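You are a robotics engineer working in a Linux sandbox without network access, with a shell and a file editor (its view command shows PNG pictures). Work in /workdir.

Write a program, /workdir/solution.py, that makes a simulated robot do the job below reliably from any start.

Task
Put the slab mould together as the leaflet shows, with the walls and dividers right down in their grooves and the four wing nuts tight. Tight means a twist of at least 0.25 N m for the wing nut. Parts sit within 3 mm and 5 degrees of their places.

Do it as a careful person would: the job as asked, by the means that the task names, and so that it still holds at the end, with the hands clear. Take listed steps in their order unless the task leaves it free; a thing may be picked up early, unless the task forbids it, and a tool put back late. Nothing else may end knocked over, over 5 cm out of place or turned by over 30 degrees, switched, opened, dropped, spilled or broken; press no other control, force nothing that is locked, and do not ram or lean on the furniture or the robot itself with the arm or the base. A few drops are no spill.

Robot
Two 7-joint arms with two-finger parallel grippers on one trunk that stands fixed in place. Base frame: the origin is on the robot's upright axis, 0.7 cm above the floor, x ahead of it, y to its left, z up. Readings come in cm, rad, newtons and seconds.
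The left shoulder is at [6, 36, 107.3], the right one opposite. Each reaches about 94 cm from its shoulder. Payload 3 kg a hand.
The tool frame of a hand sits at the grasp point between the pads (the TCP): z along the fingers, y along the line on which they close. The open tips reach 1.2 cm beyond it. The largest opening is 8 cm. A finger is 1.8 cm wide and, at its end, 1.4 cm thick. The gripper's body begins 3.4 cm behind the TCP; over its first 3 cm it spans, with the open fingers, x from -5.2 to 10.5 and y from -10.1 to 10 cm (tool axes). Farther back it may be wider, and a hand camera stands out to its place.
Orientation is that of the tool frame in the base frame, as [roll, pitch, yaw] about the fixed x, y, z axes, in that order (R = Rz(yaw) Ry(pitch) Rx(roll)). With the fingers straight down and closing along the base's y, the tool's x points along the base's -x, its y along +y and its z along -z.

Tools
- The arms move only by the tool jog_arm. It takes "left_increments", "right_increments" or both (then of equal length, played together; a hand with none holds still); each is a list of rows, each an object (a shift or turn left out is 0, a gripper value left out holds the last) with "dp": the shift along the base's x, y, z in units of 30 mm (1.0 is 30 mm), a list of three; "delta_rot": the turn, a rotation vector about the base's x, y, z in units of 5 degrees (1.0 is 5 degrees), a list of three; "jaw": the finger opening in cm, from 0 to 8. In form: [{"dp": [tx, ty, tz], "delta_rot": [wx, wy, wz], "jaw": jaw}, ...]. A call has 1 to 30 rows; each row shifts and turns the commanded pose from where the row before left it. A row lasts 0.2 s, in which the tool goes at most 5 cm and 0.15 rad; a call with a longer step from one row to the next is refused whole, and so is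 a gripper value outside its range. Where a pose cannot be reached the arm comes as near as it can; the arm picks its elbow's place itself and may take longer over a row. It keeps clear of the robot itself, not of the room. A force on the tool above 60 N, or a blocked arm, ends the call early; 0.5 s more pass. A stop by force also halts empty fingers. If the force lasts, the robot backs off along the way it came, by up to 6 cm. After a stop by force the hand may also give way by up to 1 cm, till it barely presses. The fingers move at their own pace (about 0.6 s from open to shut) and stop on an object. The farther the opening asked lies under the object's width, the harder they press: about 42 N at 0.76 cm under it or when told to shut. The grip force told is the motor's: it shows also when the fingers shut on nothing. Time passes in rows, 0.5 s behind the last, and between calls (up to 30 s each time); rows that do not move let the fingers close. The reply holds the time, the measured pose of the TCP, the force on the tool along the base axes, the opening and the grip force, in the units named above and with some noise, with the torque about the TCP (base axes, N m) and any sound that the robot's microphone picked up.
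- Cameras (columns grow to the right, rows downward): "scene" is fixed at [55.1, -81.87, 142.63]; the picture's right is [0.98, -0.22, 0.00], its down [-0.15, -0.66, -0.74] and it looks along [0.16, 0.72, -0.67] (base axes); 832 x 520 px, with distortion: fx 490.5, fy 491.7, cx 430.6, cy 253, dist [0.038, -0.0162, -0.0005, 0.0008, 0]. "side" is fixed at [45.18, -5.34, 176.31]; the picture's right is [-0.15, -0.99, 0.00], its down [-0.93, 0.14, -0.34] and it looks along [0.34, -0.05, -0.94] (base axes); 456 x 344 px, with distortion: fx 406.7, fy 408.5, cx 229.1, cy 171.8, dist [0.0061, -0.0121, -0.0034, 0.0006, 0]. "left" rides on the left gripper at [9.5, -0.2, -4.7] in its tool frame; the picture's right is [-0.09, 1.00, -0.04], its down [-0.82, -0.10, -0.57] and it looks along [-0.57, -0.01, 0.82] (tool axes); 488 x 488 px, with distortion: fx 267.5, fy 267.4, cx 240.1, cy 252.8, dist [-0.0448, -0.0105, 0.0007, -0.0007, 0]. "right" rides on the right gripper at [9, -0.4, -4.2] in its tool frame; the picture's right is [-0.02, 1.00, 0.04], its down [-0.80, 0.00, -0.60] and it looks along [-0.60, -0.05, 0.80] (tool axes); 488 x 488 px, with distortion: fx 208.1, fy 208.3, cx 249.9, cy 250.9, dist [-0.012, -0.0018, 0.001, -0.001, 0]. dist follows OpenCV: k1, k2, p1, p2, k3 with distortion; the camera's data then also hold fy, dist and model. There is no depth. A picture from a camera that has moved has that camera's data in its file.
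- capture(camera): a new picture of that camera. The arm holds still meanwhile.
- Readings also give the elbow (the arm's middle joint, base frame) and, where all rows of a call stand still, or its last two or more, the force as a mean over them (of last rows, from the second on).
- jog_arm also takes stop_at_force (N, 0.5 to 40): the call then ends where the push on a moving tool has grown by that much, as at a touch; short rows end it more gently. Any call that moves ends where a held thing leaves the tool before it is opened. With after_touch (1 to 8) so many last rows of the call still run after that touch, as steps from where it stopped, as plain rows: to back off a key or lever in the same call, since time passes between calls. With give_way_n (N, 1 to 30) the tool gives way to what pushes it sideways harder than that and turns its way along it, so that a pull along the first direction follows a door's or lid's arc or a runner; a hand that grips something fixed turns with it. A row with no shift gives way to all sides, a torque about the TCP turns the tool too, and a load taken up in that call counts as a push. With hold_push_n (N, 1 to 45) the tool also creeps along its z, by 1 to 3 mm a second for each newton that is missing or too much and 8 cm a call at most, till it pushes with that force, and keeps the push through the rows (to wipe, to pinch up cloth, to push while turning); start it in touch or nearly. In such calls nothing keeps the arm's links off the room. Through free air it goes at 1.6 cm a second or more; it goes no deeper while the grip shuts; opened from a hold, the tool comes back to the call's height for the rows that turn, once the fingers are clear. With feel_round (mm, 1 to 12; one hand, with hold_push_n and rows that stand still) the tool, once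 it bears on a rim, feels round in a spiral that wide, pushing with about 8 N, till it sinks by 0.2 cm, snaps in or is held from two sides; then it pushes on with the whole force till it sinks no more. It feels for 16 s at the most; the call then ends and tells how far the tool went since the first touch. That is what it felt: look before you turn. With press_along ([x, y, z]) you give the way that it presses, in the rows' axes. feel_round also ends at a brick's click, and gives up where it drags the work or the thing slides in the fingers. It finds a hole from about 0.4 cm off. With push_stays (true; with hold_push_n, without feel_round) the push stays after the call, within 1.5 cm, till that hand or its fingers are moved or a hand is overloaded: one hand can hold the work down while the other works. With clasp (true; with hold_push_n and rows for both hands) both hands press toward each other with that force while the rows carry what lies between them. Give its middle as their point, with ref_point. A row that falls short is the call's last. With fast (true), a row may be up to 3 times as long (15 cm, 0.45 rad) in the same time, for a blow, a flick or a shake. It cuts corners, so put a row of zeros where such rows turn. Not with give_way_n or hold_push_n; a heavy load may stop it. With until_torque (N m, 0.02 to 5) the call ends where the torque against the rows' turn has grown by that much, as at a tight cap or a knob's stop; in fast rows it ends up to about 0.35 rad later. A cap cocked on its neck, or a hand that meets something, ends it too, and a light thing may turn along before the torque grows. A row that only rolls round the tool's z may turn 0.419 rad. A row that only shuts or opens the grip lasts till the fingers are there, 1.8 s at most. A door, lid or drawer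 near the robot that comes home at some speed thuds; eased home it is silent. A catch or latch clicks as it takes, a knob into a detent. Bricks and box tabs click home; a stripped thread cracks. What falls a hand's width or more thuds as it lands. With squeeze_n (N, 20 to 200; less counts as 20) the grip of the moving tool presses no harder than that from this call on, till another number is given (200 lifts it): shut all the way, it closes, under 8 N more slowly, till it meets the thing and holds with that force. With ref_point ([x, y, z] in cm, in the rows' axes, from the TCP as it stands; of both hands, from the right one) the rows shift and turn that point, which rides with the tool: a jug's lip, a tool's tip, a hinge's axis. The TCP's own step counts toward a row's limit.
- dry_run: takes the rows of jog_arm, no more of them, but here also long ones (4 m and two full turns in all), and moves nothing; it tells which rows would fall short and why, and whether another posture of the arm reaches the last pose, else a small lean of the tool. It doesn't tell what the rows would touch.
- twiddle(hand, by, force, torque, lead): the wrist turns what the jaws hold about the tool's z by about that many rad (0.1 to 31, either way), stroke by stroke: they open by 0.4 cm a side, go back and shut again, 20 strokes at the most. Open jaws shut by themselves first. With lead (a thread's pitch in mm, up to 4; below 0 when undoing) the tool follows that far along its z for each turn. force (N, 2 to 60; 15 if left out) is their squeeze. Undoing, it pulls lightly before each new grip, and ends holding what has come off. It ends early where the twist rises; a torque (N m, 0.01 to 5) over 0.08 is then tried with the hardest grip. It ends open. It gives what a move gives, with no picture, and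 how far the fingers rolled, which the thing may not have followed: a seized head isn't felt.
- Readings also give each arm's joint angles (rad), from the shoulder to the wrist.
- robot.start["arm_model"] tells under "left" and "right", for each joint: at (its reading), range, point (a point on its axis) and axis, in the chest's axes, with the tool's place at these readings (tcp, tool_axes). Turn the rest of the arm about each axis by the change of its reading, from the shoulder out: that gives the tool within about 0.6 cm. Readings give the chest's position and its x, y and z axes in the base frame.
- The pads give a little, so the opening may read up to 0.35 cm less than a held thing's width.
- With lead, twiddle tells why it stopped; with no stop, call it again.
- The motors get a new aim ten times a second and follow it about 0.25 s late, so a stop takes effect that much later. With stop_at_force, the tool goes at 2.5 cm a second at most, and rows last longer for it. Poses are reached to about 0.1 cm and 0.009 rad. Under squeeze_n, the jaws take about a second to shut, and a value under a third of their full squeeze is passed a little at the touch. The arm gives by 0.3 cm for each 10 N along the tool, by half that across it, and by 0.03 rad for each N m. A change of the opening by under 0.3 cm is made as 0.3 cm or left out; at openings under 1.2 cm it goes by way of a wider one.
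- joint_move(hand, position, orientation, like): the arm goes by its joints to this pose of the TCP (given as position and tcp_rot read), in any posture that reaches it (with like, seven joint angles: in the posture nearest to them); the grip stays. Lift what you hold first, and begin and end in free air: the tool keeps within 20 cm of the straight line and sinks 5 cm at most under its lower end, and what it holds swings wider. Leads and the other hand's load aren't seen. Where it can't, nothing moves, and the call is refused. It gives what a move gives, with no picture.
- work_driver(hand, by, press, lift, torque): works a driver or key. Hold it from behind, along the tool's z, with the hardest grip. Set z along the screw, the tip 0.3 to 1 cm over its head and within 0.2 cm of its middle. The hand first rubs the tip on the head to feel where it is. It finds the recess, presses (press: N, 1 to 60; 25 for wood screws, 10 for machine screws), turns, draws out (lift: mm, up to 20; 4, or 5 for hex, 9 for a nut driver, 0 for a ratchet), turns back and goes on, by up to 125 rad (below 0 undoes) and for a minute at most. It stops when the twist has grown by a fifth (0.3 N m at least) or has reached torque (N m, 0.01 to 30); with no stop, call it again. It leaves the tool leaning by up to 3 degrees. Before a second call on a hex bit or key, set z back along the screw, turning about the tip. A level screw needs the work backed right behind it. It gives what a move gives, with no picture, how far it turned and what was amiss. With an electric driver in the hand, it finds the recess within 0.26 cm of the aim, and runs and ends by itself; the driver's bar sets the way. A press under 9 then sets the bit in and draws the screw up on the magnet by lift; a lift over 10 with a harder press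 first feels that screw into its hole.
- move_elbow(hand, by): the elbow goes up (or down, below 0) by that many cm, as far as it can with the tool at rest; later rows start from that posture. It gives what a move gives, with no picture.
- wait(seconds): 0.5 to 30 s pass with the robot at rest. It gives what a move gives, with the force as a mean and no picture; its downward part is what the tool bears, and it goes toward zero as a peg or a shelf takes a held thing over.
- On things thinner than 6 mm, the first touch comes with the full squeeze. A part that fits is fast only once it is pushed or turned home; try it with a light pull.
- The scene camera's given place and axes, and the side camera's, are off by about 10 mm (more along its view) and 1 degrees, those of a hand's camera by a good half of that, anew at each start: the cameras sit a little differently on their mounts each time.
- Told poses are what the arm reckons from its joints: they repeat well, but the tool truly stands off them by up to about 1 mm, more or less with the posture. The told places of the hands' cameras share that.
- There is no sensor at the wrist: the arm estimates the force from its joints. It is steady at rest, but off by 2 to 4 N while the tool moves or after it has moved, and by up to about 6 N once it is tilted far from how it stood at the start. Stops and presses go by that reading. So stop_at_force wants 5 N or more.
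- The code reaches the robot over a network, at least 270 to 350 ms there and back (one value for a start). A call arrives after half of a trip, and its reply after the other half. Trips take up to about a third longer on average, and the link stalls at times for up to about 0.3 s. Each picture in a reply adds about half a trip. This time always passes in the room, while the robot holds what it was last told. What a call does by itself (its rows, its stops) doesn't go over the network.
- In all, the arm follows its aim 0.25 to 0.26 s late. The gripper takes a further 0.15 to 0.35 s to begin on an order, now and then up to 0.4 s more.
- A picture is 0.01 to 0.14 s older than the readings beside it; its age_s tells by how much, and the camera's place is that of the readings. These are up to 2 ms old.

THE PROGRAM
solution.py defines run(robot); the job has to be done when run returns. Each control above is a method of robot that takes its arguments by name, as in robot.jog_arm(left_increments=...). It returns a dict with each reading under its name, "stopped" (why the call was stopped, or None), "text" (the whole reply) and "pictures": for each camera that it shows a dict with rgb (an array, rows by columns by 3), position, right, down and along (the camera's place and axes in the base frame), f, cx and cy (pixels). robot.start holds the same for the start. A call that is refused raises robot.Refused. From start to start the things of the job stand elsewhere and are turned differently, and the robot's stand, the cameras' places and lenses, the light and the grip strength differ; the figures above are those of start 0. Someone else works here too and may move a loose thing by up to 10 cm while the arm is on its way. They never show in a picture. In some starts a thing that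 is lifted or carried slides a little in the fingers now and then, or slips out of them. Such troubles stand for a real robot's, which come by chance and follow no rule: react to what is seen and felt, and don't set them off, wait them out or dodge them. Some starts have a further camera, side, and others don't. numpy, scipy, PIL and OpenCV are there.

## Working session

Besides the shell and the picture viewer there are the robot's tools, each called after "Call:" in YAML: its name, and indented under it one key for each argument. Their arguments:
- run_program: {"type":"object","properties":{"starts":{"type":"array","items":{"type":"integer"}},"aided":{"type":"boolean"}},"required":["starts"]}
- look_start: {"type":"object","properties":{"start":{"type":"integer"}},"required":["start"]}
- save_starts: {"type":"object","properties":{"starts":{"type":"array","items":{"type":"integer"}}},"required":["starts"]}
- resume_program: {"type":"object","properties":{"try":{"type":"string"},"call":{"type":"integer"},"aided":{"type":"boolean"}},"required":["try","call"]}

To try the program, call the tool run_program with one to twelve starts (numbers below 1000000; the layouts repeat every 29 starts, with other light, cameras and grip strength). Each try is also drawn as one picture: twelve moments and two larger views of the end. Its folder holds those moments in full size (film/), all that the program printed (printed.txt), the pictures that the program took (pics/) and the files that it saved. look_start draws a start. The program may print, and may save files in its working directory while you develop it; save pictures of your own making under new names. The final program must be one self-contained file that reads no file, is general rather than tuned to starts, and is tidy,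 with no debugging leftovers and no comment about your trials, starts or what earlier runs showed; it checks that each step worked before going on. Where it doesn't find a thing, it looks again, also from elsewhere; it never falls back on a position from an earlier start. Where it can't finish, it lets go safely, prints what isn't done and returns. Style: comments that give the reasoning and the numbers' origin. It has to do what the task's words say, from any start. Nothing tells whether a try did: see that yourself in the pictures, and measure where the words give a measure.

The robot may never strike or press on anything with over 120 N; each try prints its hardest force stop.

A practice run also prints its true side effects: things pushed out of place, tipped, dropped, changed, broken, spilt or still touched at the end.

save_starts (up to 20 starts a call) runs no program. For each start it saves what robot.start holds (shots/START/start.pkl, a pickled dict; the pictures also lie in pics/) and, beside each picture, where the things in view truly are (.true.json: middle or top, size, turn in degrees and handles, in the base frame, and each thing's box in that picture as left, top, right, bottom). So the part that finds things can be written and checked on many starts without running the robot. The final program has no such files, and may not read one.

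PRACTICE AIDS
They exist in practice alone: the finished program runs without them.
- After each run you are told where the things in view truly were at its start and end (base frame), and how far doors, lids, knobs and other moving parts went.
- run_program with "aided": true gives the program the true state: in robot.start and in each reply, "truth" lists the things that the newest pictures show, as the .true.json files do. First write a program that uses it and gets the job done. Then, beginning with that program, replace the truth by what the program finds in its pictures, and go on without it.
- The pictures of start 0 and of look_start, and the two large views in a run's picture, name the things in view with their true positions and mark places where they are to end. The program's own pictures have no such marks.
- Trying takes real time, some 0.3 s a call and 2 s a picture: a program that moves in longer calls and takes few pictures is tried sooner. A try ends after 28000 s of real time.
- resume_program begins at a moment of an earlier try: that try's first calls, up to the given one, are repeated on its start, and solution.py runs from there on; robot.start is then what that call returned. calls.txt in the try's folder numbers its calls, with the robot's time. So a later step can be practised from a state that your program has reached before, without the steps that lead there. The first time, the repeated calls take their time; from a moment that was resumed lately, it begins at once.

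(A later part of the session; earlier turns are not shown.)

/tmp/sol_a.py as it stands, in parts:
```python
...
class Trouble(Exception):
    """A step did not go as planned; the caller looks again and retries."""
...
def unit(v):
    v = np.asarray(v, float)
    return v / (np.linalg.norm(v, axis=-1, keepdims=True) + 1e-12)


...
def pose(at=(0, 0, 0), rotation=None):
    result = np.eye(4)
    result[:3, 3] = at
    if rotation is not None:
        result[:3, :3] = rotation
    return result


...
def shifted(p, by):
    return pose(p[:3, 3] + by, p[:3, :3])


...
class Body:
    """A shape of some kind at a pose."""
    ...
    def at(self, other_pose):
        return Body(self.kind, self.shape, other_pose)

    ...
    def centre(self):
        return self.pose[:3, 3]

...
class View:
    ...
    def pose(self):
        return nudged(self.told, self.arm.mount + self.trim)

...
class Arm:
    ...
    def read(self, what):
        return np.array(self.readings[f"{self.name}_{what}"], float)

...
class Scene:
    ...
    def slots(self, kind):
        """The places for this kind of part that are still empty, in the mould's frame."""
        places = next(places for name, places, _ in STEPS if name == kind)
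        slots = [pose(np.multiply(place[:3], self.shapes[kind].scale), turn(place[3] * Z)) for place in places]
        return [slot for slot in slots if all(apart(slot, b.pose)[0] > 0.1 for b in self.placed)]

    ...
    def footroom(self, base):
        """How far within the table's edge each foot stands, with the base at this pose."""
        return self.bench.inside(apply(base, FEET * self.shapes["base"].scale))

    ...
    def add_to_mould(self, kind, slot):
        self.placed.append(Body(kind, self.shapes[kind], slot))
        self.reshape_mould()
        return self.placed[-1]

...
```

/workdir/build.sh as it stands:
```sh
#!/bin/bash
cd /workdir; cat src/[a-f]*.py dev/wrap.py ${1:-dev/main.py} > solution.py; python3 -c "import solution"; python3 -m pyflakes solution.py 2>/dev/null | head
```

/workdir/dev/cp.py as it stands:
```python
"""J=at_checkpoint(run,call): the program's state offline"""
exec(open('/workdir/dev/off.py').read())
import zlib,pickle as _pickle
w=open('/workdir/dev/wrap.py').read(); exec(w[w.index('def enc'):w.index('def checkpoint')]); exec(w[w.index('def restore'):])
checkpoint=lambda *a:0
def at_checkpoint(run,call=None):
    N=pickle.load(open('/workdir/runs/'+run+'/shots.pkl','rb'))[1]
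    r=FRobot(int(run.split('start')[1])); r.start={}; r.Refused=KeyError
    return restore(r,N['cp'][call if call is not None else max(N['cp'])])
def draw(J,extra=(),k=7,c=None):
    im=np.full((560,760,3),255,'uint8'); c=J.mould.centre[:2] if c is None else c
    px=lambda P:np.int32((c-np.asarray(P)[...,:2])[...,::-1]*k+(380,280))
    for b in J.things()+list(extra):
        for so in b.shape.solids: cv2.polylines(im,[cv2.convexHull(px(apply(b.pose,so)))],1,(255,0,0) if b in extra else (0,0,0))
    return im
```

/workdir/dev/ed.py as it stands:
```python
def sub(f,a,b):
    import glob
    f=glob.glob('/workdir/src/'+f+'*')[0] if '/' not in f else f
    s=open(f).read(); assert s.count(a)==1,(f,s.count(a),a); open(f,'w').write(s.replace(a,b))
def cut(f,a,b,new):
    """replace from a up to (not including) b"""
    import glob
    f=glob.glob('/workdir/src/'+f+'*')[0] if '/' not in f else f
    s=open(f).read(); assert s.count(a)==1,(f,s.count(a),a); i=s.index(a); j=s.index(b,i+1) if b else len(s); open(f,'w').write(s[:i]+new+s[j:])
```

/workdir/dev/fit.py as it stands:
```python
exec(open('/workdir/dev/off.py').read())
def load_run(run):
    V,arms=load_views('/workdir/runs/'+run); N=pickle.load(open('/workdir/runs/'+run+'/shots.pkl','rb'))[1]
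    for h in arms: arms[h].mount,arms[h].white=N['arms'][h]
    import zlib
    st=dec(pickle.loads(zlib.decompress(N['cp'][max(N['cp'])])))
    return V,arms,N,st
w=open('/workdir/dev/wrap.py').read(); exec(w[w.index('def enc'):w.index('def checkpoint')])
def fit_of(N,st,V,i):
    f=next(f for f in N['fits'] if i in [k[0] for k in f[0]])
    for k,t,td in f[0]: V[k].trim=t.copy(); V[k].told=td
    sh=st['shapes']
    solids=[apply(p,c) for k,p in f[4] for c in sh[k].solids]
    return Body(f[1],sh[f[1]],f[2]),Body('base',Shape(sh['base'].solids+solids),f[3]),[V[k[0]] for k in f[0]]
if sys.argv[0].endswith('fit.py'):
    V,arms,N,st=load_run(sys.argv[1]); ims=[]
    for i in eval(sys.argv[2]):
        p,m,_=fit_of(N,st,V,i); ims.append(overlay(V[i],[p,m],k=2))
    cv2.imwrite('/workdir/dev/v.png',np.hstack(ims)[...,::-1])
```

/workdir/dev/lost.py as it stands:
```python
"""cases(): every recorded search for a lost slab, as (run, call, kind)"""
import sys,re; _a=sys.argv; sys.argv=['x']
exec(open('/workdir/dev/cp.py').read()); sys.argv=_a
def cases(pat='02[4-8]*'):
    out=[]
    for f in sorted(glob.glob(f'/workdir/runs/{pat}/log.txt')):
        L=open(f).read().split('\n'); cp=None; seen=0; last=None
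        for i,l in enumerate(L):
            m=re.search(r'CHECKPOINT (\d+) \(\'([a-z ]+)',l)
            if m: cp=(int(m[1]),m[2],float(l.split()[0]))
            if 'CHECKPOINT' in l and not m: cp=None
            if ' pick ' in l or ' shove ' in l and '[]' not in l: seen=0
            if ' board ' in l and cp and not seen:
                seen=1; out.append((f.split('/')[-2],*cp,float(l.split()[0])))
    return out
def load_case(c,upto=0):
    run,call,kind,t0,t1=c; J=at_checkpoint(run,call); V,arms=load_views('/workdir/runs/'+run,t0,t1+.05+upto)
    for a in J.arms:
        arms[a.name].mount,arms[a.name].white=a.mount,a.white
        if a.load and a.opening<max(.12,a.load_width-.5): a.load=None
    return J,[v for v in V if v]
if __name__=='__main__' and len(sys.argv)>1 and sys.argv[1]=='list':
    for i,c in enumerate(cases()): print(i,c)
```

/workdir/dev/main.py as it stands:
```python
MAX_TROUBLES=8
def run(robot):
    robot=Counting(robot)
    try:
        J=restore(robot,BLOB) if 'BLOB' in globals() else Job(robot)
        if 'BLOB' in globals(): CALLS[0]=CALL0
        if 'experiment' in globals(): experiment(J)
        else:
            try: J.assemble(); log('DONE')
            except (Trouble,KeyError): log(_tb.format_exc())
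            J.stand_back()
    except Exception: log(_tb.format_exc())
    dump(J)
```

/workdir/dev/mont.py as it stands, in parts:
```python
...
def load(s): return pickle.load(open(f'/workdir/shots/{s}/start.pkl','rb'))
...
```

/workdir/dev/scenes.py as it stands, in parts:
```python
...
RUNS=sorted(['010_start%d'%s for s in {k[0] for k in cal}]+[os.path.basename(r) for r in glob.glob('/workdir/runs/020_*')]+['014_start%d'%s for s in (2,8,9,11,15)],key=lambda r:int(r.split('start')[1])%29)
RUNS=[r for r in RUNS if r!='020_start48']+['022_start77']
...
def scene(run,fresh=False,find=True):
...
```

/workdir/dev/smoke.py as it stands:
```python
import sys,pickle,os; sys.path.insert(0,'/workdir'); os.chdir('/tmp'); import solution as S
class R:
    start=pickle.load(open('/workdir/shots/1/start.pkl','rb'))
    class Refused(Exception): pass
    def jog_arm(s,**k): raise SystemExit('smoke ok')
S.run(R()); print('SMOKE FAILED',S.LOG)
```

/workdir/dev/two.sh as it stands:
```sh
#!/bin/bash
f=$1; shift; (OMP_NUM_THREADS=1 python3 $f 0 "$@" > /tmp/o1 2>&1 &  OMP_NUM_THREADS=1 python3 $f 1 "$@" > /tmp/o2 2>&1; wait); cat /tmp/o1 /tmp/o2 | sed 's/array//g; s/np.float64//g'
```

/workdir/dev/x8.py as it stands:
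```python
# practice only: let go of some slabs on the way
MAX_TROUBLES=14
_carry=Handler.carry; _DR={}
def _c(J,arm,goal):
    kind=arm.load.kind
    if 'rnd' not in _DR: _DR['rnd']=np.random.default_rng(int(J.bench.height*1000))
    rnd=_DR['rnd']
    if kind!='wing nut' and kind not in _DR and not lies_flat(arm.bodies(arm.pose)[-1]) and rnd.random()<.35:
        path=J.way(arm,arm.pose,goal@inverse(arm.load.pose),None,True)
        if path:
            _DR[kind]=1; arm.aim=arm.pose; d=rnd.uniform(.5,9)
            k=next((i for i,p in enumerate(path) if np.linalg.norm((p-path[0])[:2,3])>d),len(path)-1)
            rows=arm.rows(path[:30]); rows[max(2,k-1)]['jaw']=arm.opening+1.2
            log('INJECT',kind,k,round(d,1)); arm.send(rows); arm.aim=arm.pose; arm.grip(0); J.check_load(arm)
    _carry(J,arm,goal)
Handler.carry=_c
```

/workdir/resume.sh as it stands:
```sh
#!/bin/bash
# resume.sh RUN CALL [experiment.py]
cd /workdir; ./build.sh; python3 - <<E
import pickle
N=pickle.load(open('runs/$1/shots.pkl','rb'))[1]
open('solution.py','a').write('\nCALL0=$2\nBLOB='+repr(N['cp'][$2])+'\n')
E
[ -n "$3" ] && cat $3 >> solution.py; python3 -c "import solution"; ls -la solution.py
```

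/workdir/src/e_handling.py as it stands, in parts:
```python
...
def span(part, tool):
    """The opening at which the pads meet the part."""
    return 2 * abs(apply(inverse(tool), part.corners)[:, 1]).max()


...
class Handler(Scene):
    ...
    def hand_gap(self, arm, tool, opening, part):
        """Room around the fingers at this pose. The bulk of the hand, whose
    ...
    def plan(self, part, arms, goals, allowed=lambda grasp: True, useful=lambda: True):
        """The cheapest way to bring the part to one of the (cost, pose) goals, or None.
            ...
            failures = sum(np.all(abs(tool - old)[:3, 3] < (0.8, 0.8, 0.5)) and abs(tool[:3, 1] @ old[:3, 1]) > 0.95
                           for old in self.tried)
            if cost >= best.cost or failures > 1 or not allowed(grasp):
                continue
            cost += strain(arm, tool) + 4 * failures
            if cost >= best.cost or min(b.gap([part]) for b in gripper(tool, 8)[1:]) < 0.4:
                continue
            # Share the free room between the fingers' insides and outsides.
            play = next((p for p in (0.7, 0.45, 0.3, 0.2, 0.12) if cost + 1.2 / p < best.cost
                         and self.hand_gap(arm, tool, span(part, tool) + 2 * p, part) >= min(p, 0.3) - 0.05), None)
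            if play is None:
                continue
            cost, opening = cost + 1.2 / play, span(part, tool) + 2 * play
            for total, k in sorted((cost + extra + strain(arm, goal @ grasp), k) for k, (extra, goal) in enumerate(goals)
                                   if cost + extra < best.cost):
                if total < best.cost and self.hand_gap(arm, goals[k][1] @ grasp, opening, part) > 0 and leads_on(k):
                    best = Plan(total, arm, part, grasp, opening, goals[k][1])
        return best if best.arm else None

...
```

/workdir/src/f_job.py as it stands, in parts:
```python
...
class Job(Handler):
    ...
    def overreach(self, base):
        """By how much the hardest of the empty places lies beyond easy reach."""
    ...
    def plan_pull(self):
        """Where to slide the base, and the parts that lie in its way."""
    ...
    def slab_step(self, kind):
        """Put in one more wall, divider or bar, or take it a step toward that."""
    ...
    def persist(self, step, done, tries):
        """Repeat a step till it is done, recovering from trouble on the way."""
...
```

```bash
cd /workdir && cat > dev/planlost.py <<'EOF'
"""what slab_step would do in each recorded case of a lost slab (motions played on paper)"""
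exec(open('/workdir/dev/lost.py').read().split("if __name__")[0])
def cached(i):
    c=C[i]; J=at_checkpoint(*c[:2])
    for a in J.arms: a.load=None
    L,J.mould.pose=pickle.load(open('/workdir/dev/cases/%s_%d.pkl'%c[:2],'rb')); J.loose=[Body(k,J.shapes[k],p) for k,p in L]
    J.tried=[]; J.said=[]; say=J.said.append
    J.inspect=lambda *a:0; J.search_table=lambda:0
    def pick(p): say('pick %s %.0f'%(p.arm.name[0],p.cost)); J.loose.remove(p.part); J.held=p.part
    def ho(f,s): say('handover %.0f %.0f'%(f.cost,s.cost)); J.loose.remove(f.part); J.held=f.part
    def push(part,arm,a,b): d=(b-a)[:3,3]; say('push %s'%d[:2].round(1)); part.pose=shifted(part.pose,d-.7*unit(d))
    def ins(arm,slot): say('IN'); J.add_to_mould(J.held.kind,slot)
    def sd(arm,goal): say('down'); J.loose.append(J.held.at(goal))
    def ma(parts,**k):
        if J.plan(parts[0],J.arms,[(0,parts[0].pose)]): say('aside'); J.loose.remove(parts[0]); J.add_to_mould(parts[0].kind,J.slots(parts[0].kind)[0])
        else: raise Trouble('no way to move')
    J.pick,J.hand_over,J.push,J.insert,J.set_down,J.move_aside=pick,ho,push,ins,sd,ma
    return J
C=cases()
if __name__=='__main__' and len(sys.argv)>1:
  idx=eval(sys.argv[2]) if len(sys.argv)>2 else range(len(C))
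  if len(sys.argv)<4: log=lambda *a:0
  for i in list(idx)[int(sys.argv[1])::2]:
    J=cached(i); kind=C[i][2]; t=time.time(); bad=0
    desc=[(b.centre.round().astype(int),b.pose[2,:3].round(1)) for b in J.loose if b.kind==kind][-1:]
    for _ in range(7):
        if not J.slots(kind) or bad>1: break
        try: J.slab_step(kind)
        except Trouble as e: J.said.append('TROUBLE '+str(e)[:22]); bad+=1
    print(i,C[i][0][9:],kind,*desc[0],J.said,'%.0fs'%(time.time()-t),flush=True)
EOF
timeout 570 dev/two.sh dev/planlost.py | sort -n | tr -d "'" | cut -c1-200
```

```text
0 117 long wall [76 28 77] [-0.  1.  0.] [pick l 2, IN, handover 2 3, IN] 3s
1 146 long wall [72 16 78] [ 0.  -0.3  1. ] [pick l 2, IN] 1s
2 146 short wall [80 16 77] [-0.  1.  0.] [handover 2 23, down, pick r 2, IN] 3s
3 146 white divider [ 67 -28  76] [0.1 1.  0.1] [handover 2 3, IN] 2s
4 146 clamp bar [ 69 -47  76] [0. 0. 1.] [push [ 6.7 -0.2], pick r 9, IN, pick r 2, IN] 45s
5 147 blue divider [ 79 -29  77] [-0.1 -1.  -0. ] [handover 2 3, IN, handover 2 3, IN] 3s
6 147 blue divider [ 79 -29  77] [ 0.1 -1.   0. ] [handover 2 3, IN] 1s
7 147 clamp bar [ 75 -40  77] [0. 0. 1.] [pick r 2, IN, TROUBLE no clamp bar is to be , TROUBLE no clamp bar is to be ] 0s
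8 147 clamp bar [ 69 -17  83] [-0.  0.  1.] [pick r 3, IN, pick r 2, IN] 0s
9 148 long wall [75 30 77] [ 0.  -0.4  0.9] [TROUBLE no way to move, push [6.5 1.6], push [6.5 1.6], pick l 14, IN, pick l 3, IN] 375s
10 150 long wall [70 34 76] [-0.  -0.4  0.9] [TROUBLE no way to move, push [ 6.7 -0.3], pick l 18, IN, pick l 2, IN] 304s
11 150 long wall [77 33 76] [0.1 1.  0. ] [handover 5 0, IN] 4s
12 150 white divider [ 72 -19  74] [ 0.  -1.  -0.2] [pick r 7, IN, push [-6.4 -1.9], handover 3 0, IN] 21s
13 150 blue divider [ 75 -29  76] [0. 0. 1.] [push [4.  1.3], pick r 8, IN, pick r 2, IN] 43s
14 150 clamp bar [ 76 -32  75] [-0.  1.  0.] [handover 2 2, IN] 1s
15 150 clamp bar [ 71 -34  75] [-0.  1.  0.] [handover 2 2, IN] 1s
16 151 short wall [74 20 82] [ 0. -0.  1.] [pick l 23, IN, pick l 3, IN] 1s
17 151 short wall [80 16 77] [-0.   0.2  1. ] [pick l 10, IN, pick l 4, IN] 19s
18 151 short wall [74 16 76] [-0.  1.  0.] [handover 2 3, IN] 4s
19 151 blue divider [ 79 -32  75] [-0. -1.  0.] [pick r 2, IN, handover 2 4, IN] 1s
20 151 blue divider [ 79 -31  76] [-0. -1. -0.] [handover 2 4, IN] 1s
21 151 clamp bar [ 82 -37  75] [ 0. -1.  0.] [handover 2 4, IN] 1s
22 151 clamp bar [ 82 -37  75] [ 0. -1.  0.] [handover 2 4, IN] 1s
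23 153 short wall [80 33 77] [0. 0. 1.] [pick l 2, IN] 0s
24 153 white divider [61  7 81] [0.2 0.  1. ] [pick r 2, IN] 0s
25 155 long wall [80 49 77] [-0. -0.  1.] [pick l 5, IN, pick l 4, IN] 4s
26 155 short wall [65 19 79] [0. 0. 1.] [pick l 4, IN, pick l 3, IN] 1s
27 155 blue divider [ 81 -13  76] [0. 0. 1.] [pick r 2, IN] 0s
28 159 long wall [75 37 77] [ 0. -0.  1.] [pick l 2, IN] 0s
29 159 blue divider [ 80 -23  77] [0. 0. 1.] [pick r 2, IN] 0s
30 159 clamp bar [ 75 -38  75] [0. 0. 1.] [pick r 3, IN, pick r 2, IN] 0s
31 160 short wall [77 33 77] [0.1 1.  0.1] [handover 2 5, IN] 2s
32 160 short wall [68  8 77] [-0.  1.  0.] [push [-0.3  9.7], handover 4 7, IN] 31s
33 160 blue divider [ 76 -24  77] [0. 0. 1.] [pick r 6, IN, pick r 2, IN] 4s
34 160 clamp bar [65 -3 82] [ 0.  -0.1  1. ] [pick l 5, IN, pick r 4, IN] 4s
35 160 clamp bar [ 74 -31  75] [ 0.  -0.1  1. ] [pick r 2, IN, TROUBLE no clamp bar is to be , TROUBLE no clamp bar is to be ] 0s
36 161 short wall [84 15 77] [0. 0. 1.] [pick l 3, IN] 0s
37 161 blue divider [ 67 -40  76] [0. 0. 1.] [pick r 2, IN] 0s
38 161 clamp bar [ 63 -49  74] [0. 0. 1.] [pick r 3, IN, pick r 2, IN] 0s
39 162 short wall [77 16 76] [ 0.2 -1.   0. ] [handover 2 3, IN] 1s
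40 162 white divider [ 74 -16  75] [ 0.  1. -0.] [pick r 2, IN, push [9.7 0.3], handover 4 7, IN] 7s
41 162 white divider [ 74 -16  75] [-0. -1. -0.] [handover 9 2, IN] 5s
42 162 white divider [ 74 -16  75] [-0. -1. -0.] [handover 9 2, IN] 4s
43 162 white divider [ 74 -16  75] [ 0.  1. -0.] [handover 9 2, IN] 5s
44 163 long wall [75 37 77] [ 0.  -0.6  0.8] [pick l 24, IN, pick l 3, IN] 48s
45 163 short wall [82 22 74] [-0.  1.  0.] [handover 6 27, down, pick r 2, IN] 4s
46 163 white divider [ 75 -10  75] [0.1 1.  0.2] [push [3.8 1.7], handover 21 5, IN] 15s
47 163 white divider [61  4 79] [ 0.3  1.  -0. ] [handover 7 0, IN] 5s
```

```bash
cd /workdir && cat > /tmp/e5.py <<'EOF'
exec(open('/workdir/dev/ed.py').read())
cut('e_','            play = next((p for p in','            for total, k in sorted','''            plays = list(itertools.takewhile(
                lambda play: self.hand_gap(arm, tool, span(part, tool) + 2 * play, part) >= min(play, 0.3) - 0.05,
                [play for play in (0.12, 0.2, 0.3, 0.45, 0.7) if cost + 1.2 / play < best.cost]))
            if not plays:
                continue
            cost, opening = cost + 1.2 / plays[-1], span(part, tool) + 2 * plays[-1]
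''')
EOF
python3 /tmp/e5.py; grep -n "CHECKPOINT\|TROUBLE" runs/028_start155/log.txt | cut -c1-90 | head -30; cat > dev/x10.py <<'EOF'
def experiment(J):
    n=len(J.placed)
    J.persist(J.next_step,lambda:len(J.placed)>n,5)
EOF
```

```text
1:   0.0 CHECKPOINT 0 survey cpu 0
22: 146.9 CHECKPOINT 59 pull_base cpu 28
27: 234.5 CHECKPOINT 80 pull_base cpu 32
33: 305.5 CHECKPOINT 104 pull_base cpu 36
39: 380.4 CHECKPOINT 128 ('long wall',) cpu 40
50: 425.3 TROUBLE the long wall slipped out of the fingers
51: 425.3 CHECKPOINT 141 ('long wall',) cpu 45
79: 593.5 CHECKPOINT 205 ('long wall',) cpu 71
104: 695.6 CHECKPOINT 244 ('short wall',) cpu 81
130: 791.3 TROUBLE the short wall is not in its place
131: 791.3 CHECKPOINT 284 ('short wall',) cpu 86
141: 835.4 TROUBLE the short wall slipped out of the fingers
142: 835.4 CHECKPOINT 300 ('short wall',) cpu 90
217:1166.6 CHECKPOINT 420 ('short wall',) cpu 142
240:1235.7 CHECKPOINT 449 ('white divider',) cpu 151
263:1317.3 CHECKPOINT 479 ('white divider',) cpu 166
287:1416.8 CHECKPOINT 519 ('blue divider',) cpu 174
311:1494.3 CHECKPOINT 549 ('blue divider',) cpu 190
322:1534.1 TROUBLE the blue divider slipped out of the fingers
323:1534.1 CHECKPOINT 564 ('blue divider',) cpu 192
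353:1724.1 CHECKPOINT 633 ('clamp bar',) cpu 223
379:1817.0 CHECKPOINT 670 ('clamp bar',) cpu 229
405:1887.8 CHECKPOINT 701 nut_step cpu 235
426:2040.1 CHECKPOINT 766 nut_step cpu 240
447:2174.7 CHECKPOINT 829 nut_step cpu 243
459:2232.7 CHECKPOINT 854 nut_step cpu 246
483:2395.1 CHECKPOINT 925 nut_step cpu 250
495:2449.8 CHECKPOINT 950 nut_step cpu 252
503:2491.1 CHECKPOINT 966 nut_step cpu 253
528:2673.0 CHECKPOINT 1042 nut_step cpu 256
```

```bash
cd /workdir && grep -n "plays" src/e_handling.py | head -5 && cat dev/x10.py && ./resume.sh 028_start155 633 dev/x10.py
```

```text
151:            plays = list(itertools.takewhile(
154:            if not plays:
156:            cost, opening = cost + 1.2 / plays[-1], span(part, tool) + 2 * plays[-1]
def experiment(J):
    n=len(J.placed)
    J.persist(J.next_step,lambda:len(J.placed)>n,5)
-rw-r--r-- 1 agent agent 325246 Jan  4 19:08 solution.py
```

Call:
resume_program:
  try: "028_start155"
  call: 633
  aided: true

```text
start 155: the program ran to its end; ended at 1853 s after 52 calls; force stops 0; side effects: none; picture: runs/030_start155/film.png
truly, at the start (base frame, cm): slab mould base middle [81.6, 12.9, 77.9], turned -95.0 degrees; long mould wall middle [79.6, 49.2, 76.7], turned -179.0 degrees; short mould wall middle [86.2, 40.8, 76.7], turned -179.0 degrees; long white divider middle [80.9, -11.3, 76.4], turned -153.0 degrees; short blue divider middle [83.5, -18.2, 76.4], turned 13.0 degrees; clamp bar middle [83.8, -25.8, 74.6], turned -171.0 degrees; long mould wall middle [79.7, 44.2, 76.7], turned -179.0 degrees; short mould wall middle [85.9, 34.0, 76.7], turned 1.0 degrees; long white divider middle [83.9, -14.5, 76.4], turned -163.0 degrees; short blue divider middle [84.9, -20.5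, 76.4], turned -174.0 degrees; clamp bar middle [86.1, -30.5, 74.6], turned -168.0 degrees; wing nut middle [72.0, 37.1, 75.0], turned 45.0 degrees; wing nut middle [70.7, 31.9, 74.7], turned -167.0 degrees; wing nut middle [66.6, 38.2, 75.0], turned 165.0 degrees; wing nut middle [64.1, 29.5, 73.9], turned 170.0 degrees; wall board middle [79.8, 41.2, 74.3], turned -89.0 degrees
truly, at the end (base frame, cm): slab mould base middle [65.5, 8.1, 77.7], turned -89.0 degrees; long mould wall middle [73.8, 8.2, 77.6], turned 91.0 degrees; short mould wall middle [65.8, -3.1, 77.5], turned 1.0 degrees; long white divider middle [63.0, 8.0, 77.7], turned -89.0 degrees; short blue divider middle [65.5, 11.6, 77.7], turned -179.0 degrees; clamp bar middle [65.7, -3.2, 80.9], turned -179.0 degrees; long mould wall middle [57.3, 7.9, 77.3], turned -89.0 degrees; short mould wall middle [65.3, 19.3, 77.5], turned -179.0 degrees; long white divider middle [68.1, 8.1, 77.8], turned -89.0 degrees; short blue divider middle [65.6, 4.4, 77.7], turned -179.0 degrees; clamp bar middle [86.1, -30.5, 74.6], turned -168.0 degrees; wing nut middle [72.0, 37.1, 75.0], turned 45.0 degrees; wing nut middle [70.5, 31.9, 74.7], turned -167.0 degrees; wing nut middle [66.6, 38.2, 75.0], turned 165.0 degrees; divider board middle [83.8, -19.8, 74.3], turned -78.0 degrees; wall board middle [79.8, 41.2, 74.3], turned -89.0 degrees
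```

```bash
cd /workdir && cut -c1-170 runs/030_start155/log.txt | head -50
```

```text
   0.0 CHECKPOINT 633 ('clamp bar',) cpu 1
1746.6 mould [ 0.01 -0.17 -0.06] [0.74, 0.69] 0.74 tilt [-1.4 -0.4] -0.22
1746.6   WALL [ 0.04 -0.06 -0.13] 0.94 3
1746.6   WALL [-0.01 -1.14 -0.06] 0.95 3
1761.5   pinched 1.19 [ 0.3  1.5 -0.1]
1765.2 CHECKPOINT 648 ('clamp bar',) cpu 5
1778.5 mould [0.   0.03 0.03] [0.83, 0.78] 0.83 tilt [-1.16 -0.44] -0.19
1778.5   WALL [ 0.06 -0.06 -0.13] 0.94 3
1778.5   WALL [-0.01 -0.04 -0.12] 0.96 3
1778.5 plans [(0, np.float64(3.9)), (2, np.float64(4.2)), (0, np.float64(2.7)), (2, np.float64(4.2))]
1803.7 slab fit [0.   0.05 0.05] 0.74 0.72 [0. 0. 1.] clamp bar
1803.7 update [('clamp b', 1.0), ('wing nu', 9.0), ('wing nu', 9.0), ('wing nu', 9.0), ('wing nu', 9.0), ('clamp b', 0.92)]
1803.7 plans [(0, np.float64(3.9)), (2, np.float64(4.2)), (0, np.float64(2.6)), (2, np.float64(4.2))]
1803.7 pick right clamp bar [ 82.6 -26.   75.4] y9 tilt0 off [-1.22  0.    0.76] open 3.58 cost 5.56
1813.1   there 1.00 opening 3.58
1817.2   left 0.01 grip 2.08 span 2.18 dz -0.02 [-1.7 -0.2  0.1]
1817.2 vantage [75.  12.8 95. ] y-120 tilt44 0.04
1830.0 mould [-0.06 -0.04 -0.  ] [0.82, 0.77] 0.82 tilt [-0.96 -0.25] -0.19
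1830.0    in hand [-0.04  0.06 -0.13] [ 0.   -0.12 -0.  ] shares [0.82, 0.76] arms [-0.1   0.09 -0.01] views [10, 11]
1830.0   hover error [0.05 0.02 0.53] [ 0.55 -0.18 -0.07]
1833.3 mould [-0.08 -0.1   0.  ] [0.82, 0.78] 0.82 tilt [-0.99 -0.24] -0.20
1833.3    in hand [0.02 0.05 0.07] [ 0.   -0.02 -0.01] shares [0.83, 0.77] arms [-0.05  0.09  0.01] views [12, 13]
1833.3   hover error [-0.06 -0.02  0.03] [ 0.04  0.05 -0.03]
1843.2 mould [-0.12 -0.04 -0.02] [0.83, 0.78] 0.83 tilt [-1.   -0.14] -0.21
1843.2    in hand [-0.02  0.03 -0.01] [ 0.   -0.31  0.04] shares [0.78, 0.72] arms [-0.1   0.09  0.03] views [14, 15]
1843.2   entered [0.82 0.69] off [0.03 0.05] [ 0.07 -0.3  -0.27] [-2.9  0.9 -1.1]
1848.9   STOP right stopped in row 8 (right hand): the force on the tool changed by as much as was asked; the commanded pose now lies on the row's lin [-2.8 -0.1 -1. ] 
1848.9   pressed -0.02 [-2.8 -0.1 -1. ]
1852.0 mould [-0.11 -0.09 -0.04] [0.84, 0.79] 0.83 tilt [-1.03 -0.14] -0.21
1852.0    in hand [ 0.07 -0.01 -0.01] [ 0.   -0.24 -0.01] shares [0.72, 0.65] arms [-0.09  0.08  0.  ] views [16, 17]
1852.0   SEATED clamp bar [0.07 0.02 0.02] [ 0.   -0.21 -0.01]
```

```bash
cd /workdir && ./build.sh && cat dev/scenes.py | head -30 && cat > /tmp/t.py <<'EOF'
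import sys; part=int(sys.argv[1]); sys.argv=['x']
exec(open('/workdir/dev/scenes.py').read().split('if __name__')[0])
for r in sorted(RUNS,key=lambda r:int(r.split('start')[1])%29)[part::2]:
    log=lambda *a:0
    J=scene(r); g,bl=J.plan_pull()
    print(int(r.split('start')[1])%29,'move',(g-J.mould.pose)[:2,3].round(),'beyond %.1f'%J.overreach(g),'feet',np.sort(J.footroom(g))[:2].round(1),[b.kind for b in bl],flush=True)
EOF
timeout 560 dev/two.sh /tmp/t.py | sort -n
```

```text
# recorded surveys of all layouts; scene(run) gives a Job without a robot
import sys,zlib; _a=sys.argv; sys.argv=['x']
exec(open('/workdir/dev/fit.py').read()); sys.argv=_a
cal=pickle.load(open('/workdir/dev/cal.pkl','rb')); _log=log
RUNS=sorted(['010_start%d'%s for s in {k[0] for k in cal}]+[os.path.basename(r) for r in glob.glob('/workdir/runs/020_*')]+['014_start%d'%s for s in (2,8,9,11,15)],key=lambda r:int(r.split('start')[1])%29)
RUNS=[r for r in RUNS if r!='020_start48']+['022_start77']
num=lambda r:int(r.split('start')[1])
def views_of(run):
    s=num(run)
    if run.startswith('010'):
        V,arms=load_views(f'/workdir/runs/{run}'); V=[v for v in V if v]
        for h in arms: arms[h].mount,T,sc,arms[h].white=cal[s,h]
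        return [v for v in V if v.tag!='survey'],[v for v in V if v.tag=='survey'],T,sc
    V,arms,N,_=load_run(run); st=dec(pickle.loads(zlib.decompress(N['cp'][sorted(N['cp'])[3 if run=='014_start11' else 1]])))
    V=[v for v in V if (182.4 if run=='014_start11' else 0)<v.pic['t']<=st['_readings']['t']]; n=next(i for i,v in enumerate(V) if v.arm.name=='right')+6
    while V[n-1].arm.name=='left' or np.linalg.norm(V[n-1].project(st['mould'].centre)-(244,180))>110: n-=1
    return V[:n],V[n:],st['mould'].pose,st['shapes']['base'].scale
def scene(run,fresh=False,find=True):
    global log
    V,vs,T,sc=views_of(run); J=Job(FRobot(num(run))); f=f'/workdir/dev/scene{run}.pkl'
    if fresh or not os.path.exists(f):
        J.shapes={k:Shape(SOLIDS[k],sc,.25 if k=='wing nut' else .5) for k in SIZES}; J.mould=Body('base',J.shapes['base'],T)
        J.bench=Bench(V+vs,J.mould); J.fixtures=J.bench.fixtures; J.room=J.bench.room; J.boards=J.bench.boards(vs,J.mould)
        if not find: return J,V,vs
        l,log=log,lambda *a:0; J.update(vs); log=l
        pickle.dump(enc({k:v for k,v in J.__dict__.items() if k not in ('robot','arms')}),open(f,'wb'))
    J.__dict__.update(dec(pickle.load(open(f,'rb'))))
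    return J,V,vs
                     ^^^^^^^^^^^
                     ^^^^^^^^^^^
    J=scene(r); g,bl=J.plan_pull()
    J=scene(r); g,bl=J.plan_pull()
  File "/tmp/t.py", line 5, in <module>
  File "/tmp/t.py", line 5, in <module>
AttributeError: 'tuple' object has no attribute 'plan_pull'
AttributeError: 'tuple' object has no attribute 'plan_pull'
Traceback (most recent call last):
Traceback (most recent call last):
```

```bash
cd /workdir && sed -i 's/J=scene(r);/J=scene(r,fresh=True)[0];/; s/,flush=True/,J.missing(),flush=True/' /tmp/t.py && timeout 575 dev/two.sh /tmp/t.py | sort -n
```

```text
0 move [-17.   2.] beyond -1.7 feet [0.9 1. ] ['clamp bar'] []
1 move [-8. 12.] beyond -1.0 feet [0.4 2.4] [] []
2 move [-8.  0.] beyond -1.7 feet [3.7 3.7] [] []
3 move [-12.  -2.] beyond -1.0 feet [-2.7  3.3] [] []
4 move [-14.  -4.] beyond -0.6 feet [-1.6  1.7] [] []
5 move [-8. -2.] beyond -1.0 feet [5.1 7.3] [] []
6 move [-10.  -2.] beyond -1.2 feet [1.9 4.7] [] []
7 move [-16.   2.] beyond -1.5 feet [2.8 2.9] ['wing nut'] []
8 move [-11.   0.] beyond -1.6 feet [1.  3.3] [] []
9 move [-10.   0.] beyond -1.7 feet [2.3 5.1] [] []
10 move [-16.  -6.] beyond -1.0 feet [-4.  -1.6] [] []
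11 move [-14.  -4.] beyond -1.3 feet [2.7 3.7] [] []
12 move [-11.   0.] beyond -1.5 feet [1.9 7.7] [] []
13 move [-12.  -8.] beyond -1.1 feet [-4.7  1. ] [] []
14 move [-10.  -2.] beyond -1.1 feet [0.9 2.8] [] []
15 move [-13.   0.] beyond -1.3 feet [0.4 2.4] [] []
16 move [-10.   2.] beyond -1.8 feet [1.9 2.1] [] []
17 move [-8.  4.] beyond -1.0 feet [0.4 1.9] [] []
18 move [-13.  -2.] beyond -1.5 feet [0.5 3.4] [] []
19 move [-12.   2.] beyond -1.2 feet [4.1 4.6] [] []
20 move [-14.  -2.] beyond -1.5 feet [0.8 2.3] [] []
21 move [-14.   4.] beyond -1.4 feet [0.5 2. ] [] []
22 move [-13.   4.] beyond -1.1 feet [2.1 5.7] [] []
23 move [-8.  0.] beyond -1.2 feet [5.7 5.8] [] []
24 move [-13.   0.] beyond -1.2 feet [0.8 2. ] [] []
25 move [-16.  -4.] beyond -0.9 feet [-5.3 -1.8] [] []
26 move [-14.  -2.] beyond -2.4 feet [0.7 2.2] [] []
27 move [-14.   4.] beyond 1.0 feet [-6.1 -1. ] [] []
28 move [-11.  -6.] beyond -0.6 feet [0.7 3.6] [] []
```

```bash
cd /workdir && rm -rf /tmp/src_031 && cp -r src /tmp/src_031 && ./build.sh && cat dev/x8.py >> solution.py && python3 dev/smoke.py; df -h /workdir | tail -1
```

```text
/dev/vda        252G  8.8G   73G  11% /smoke ok
```

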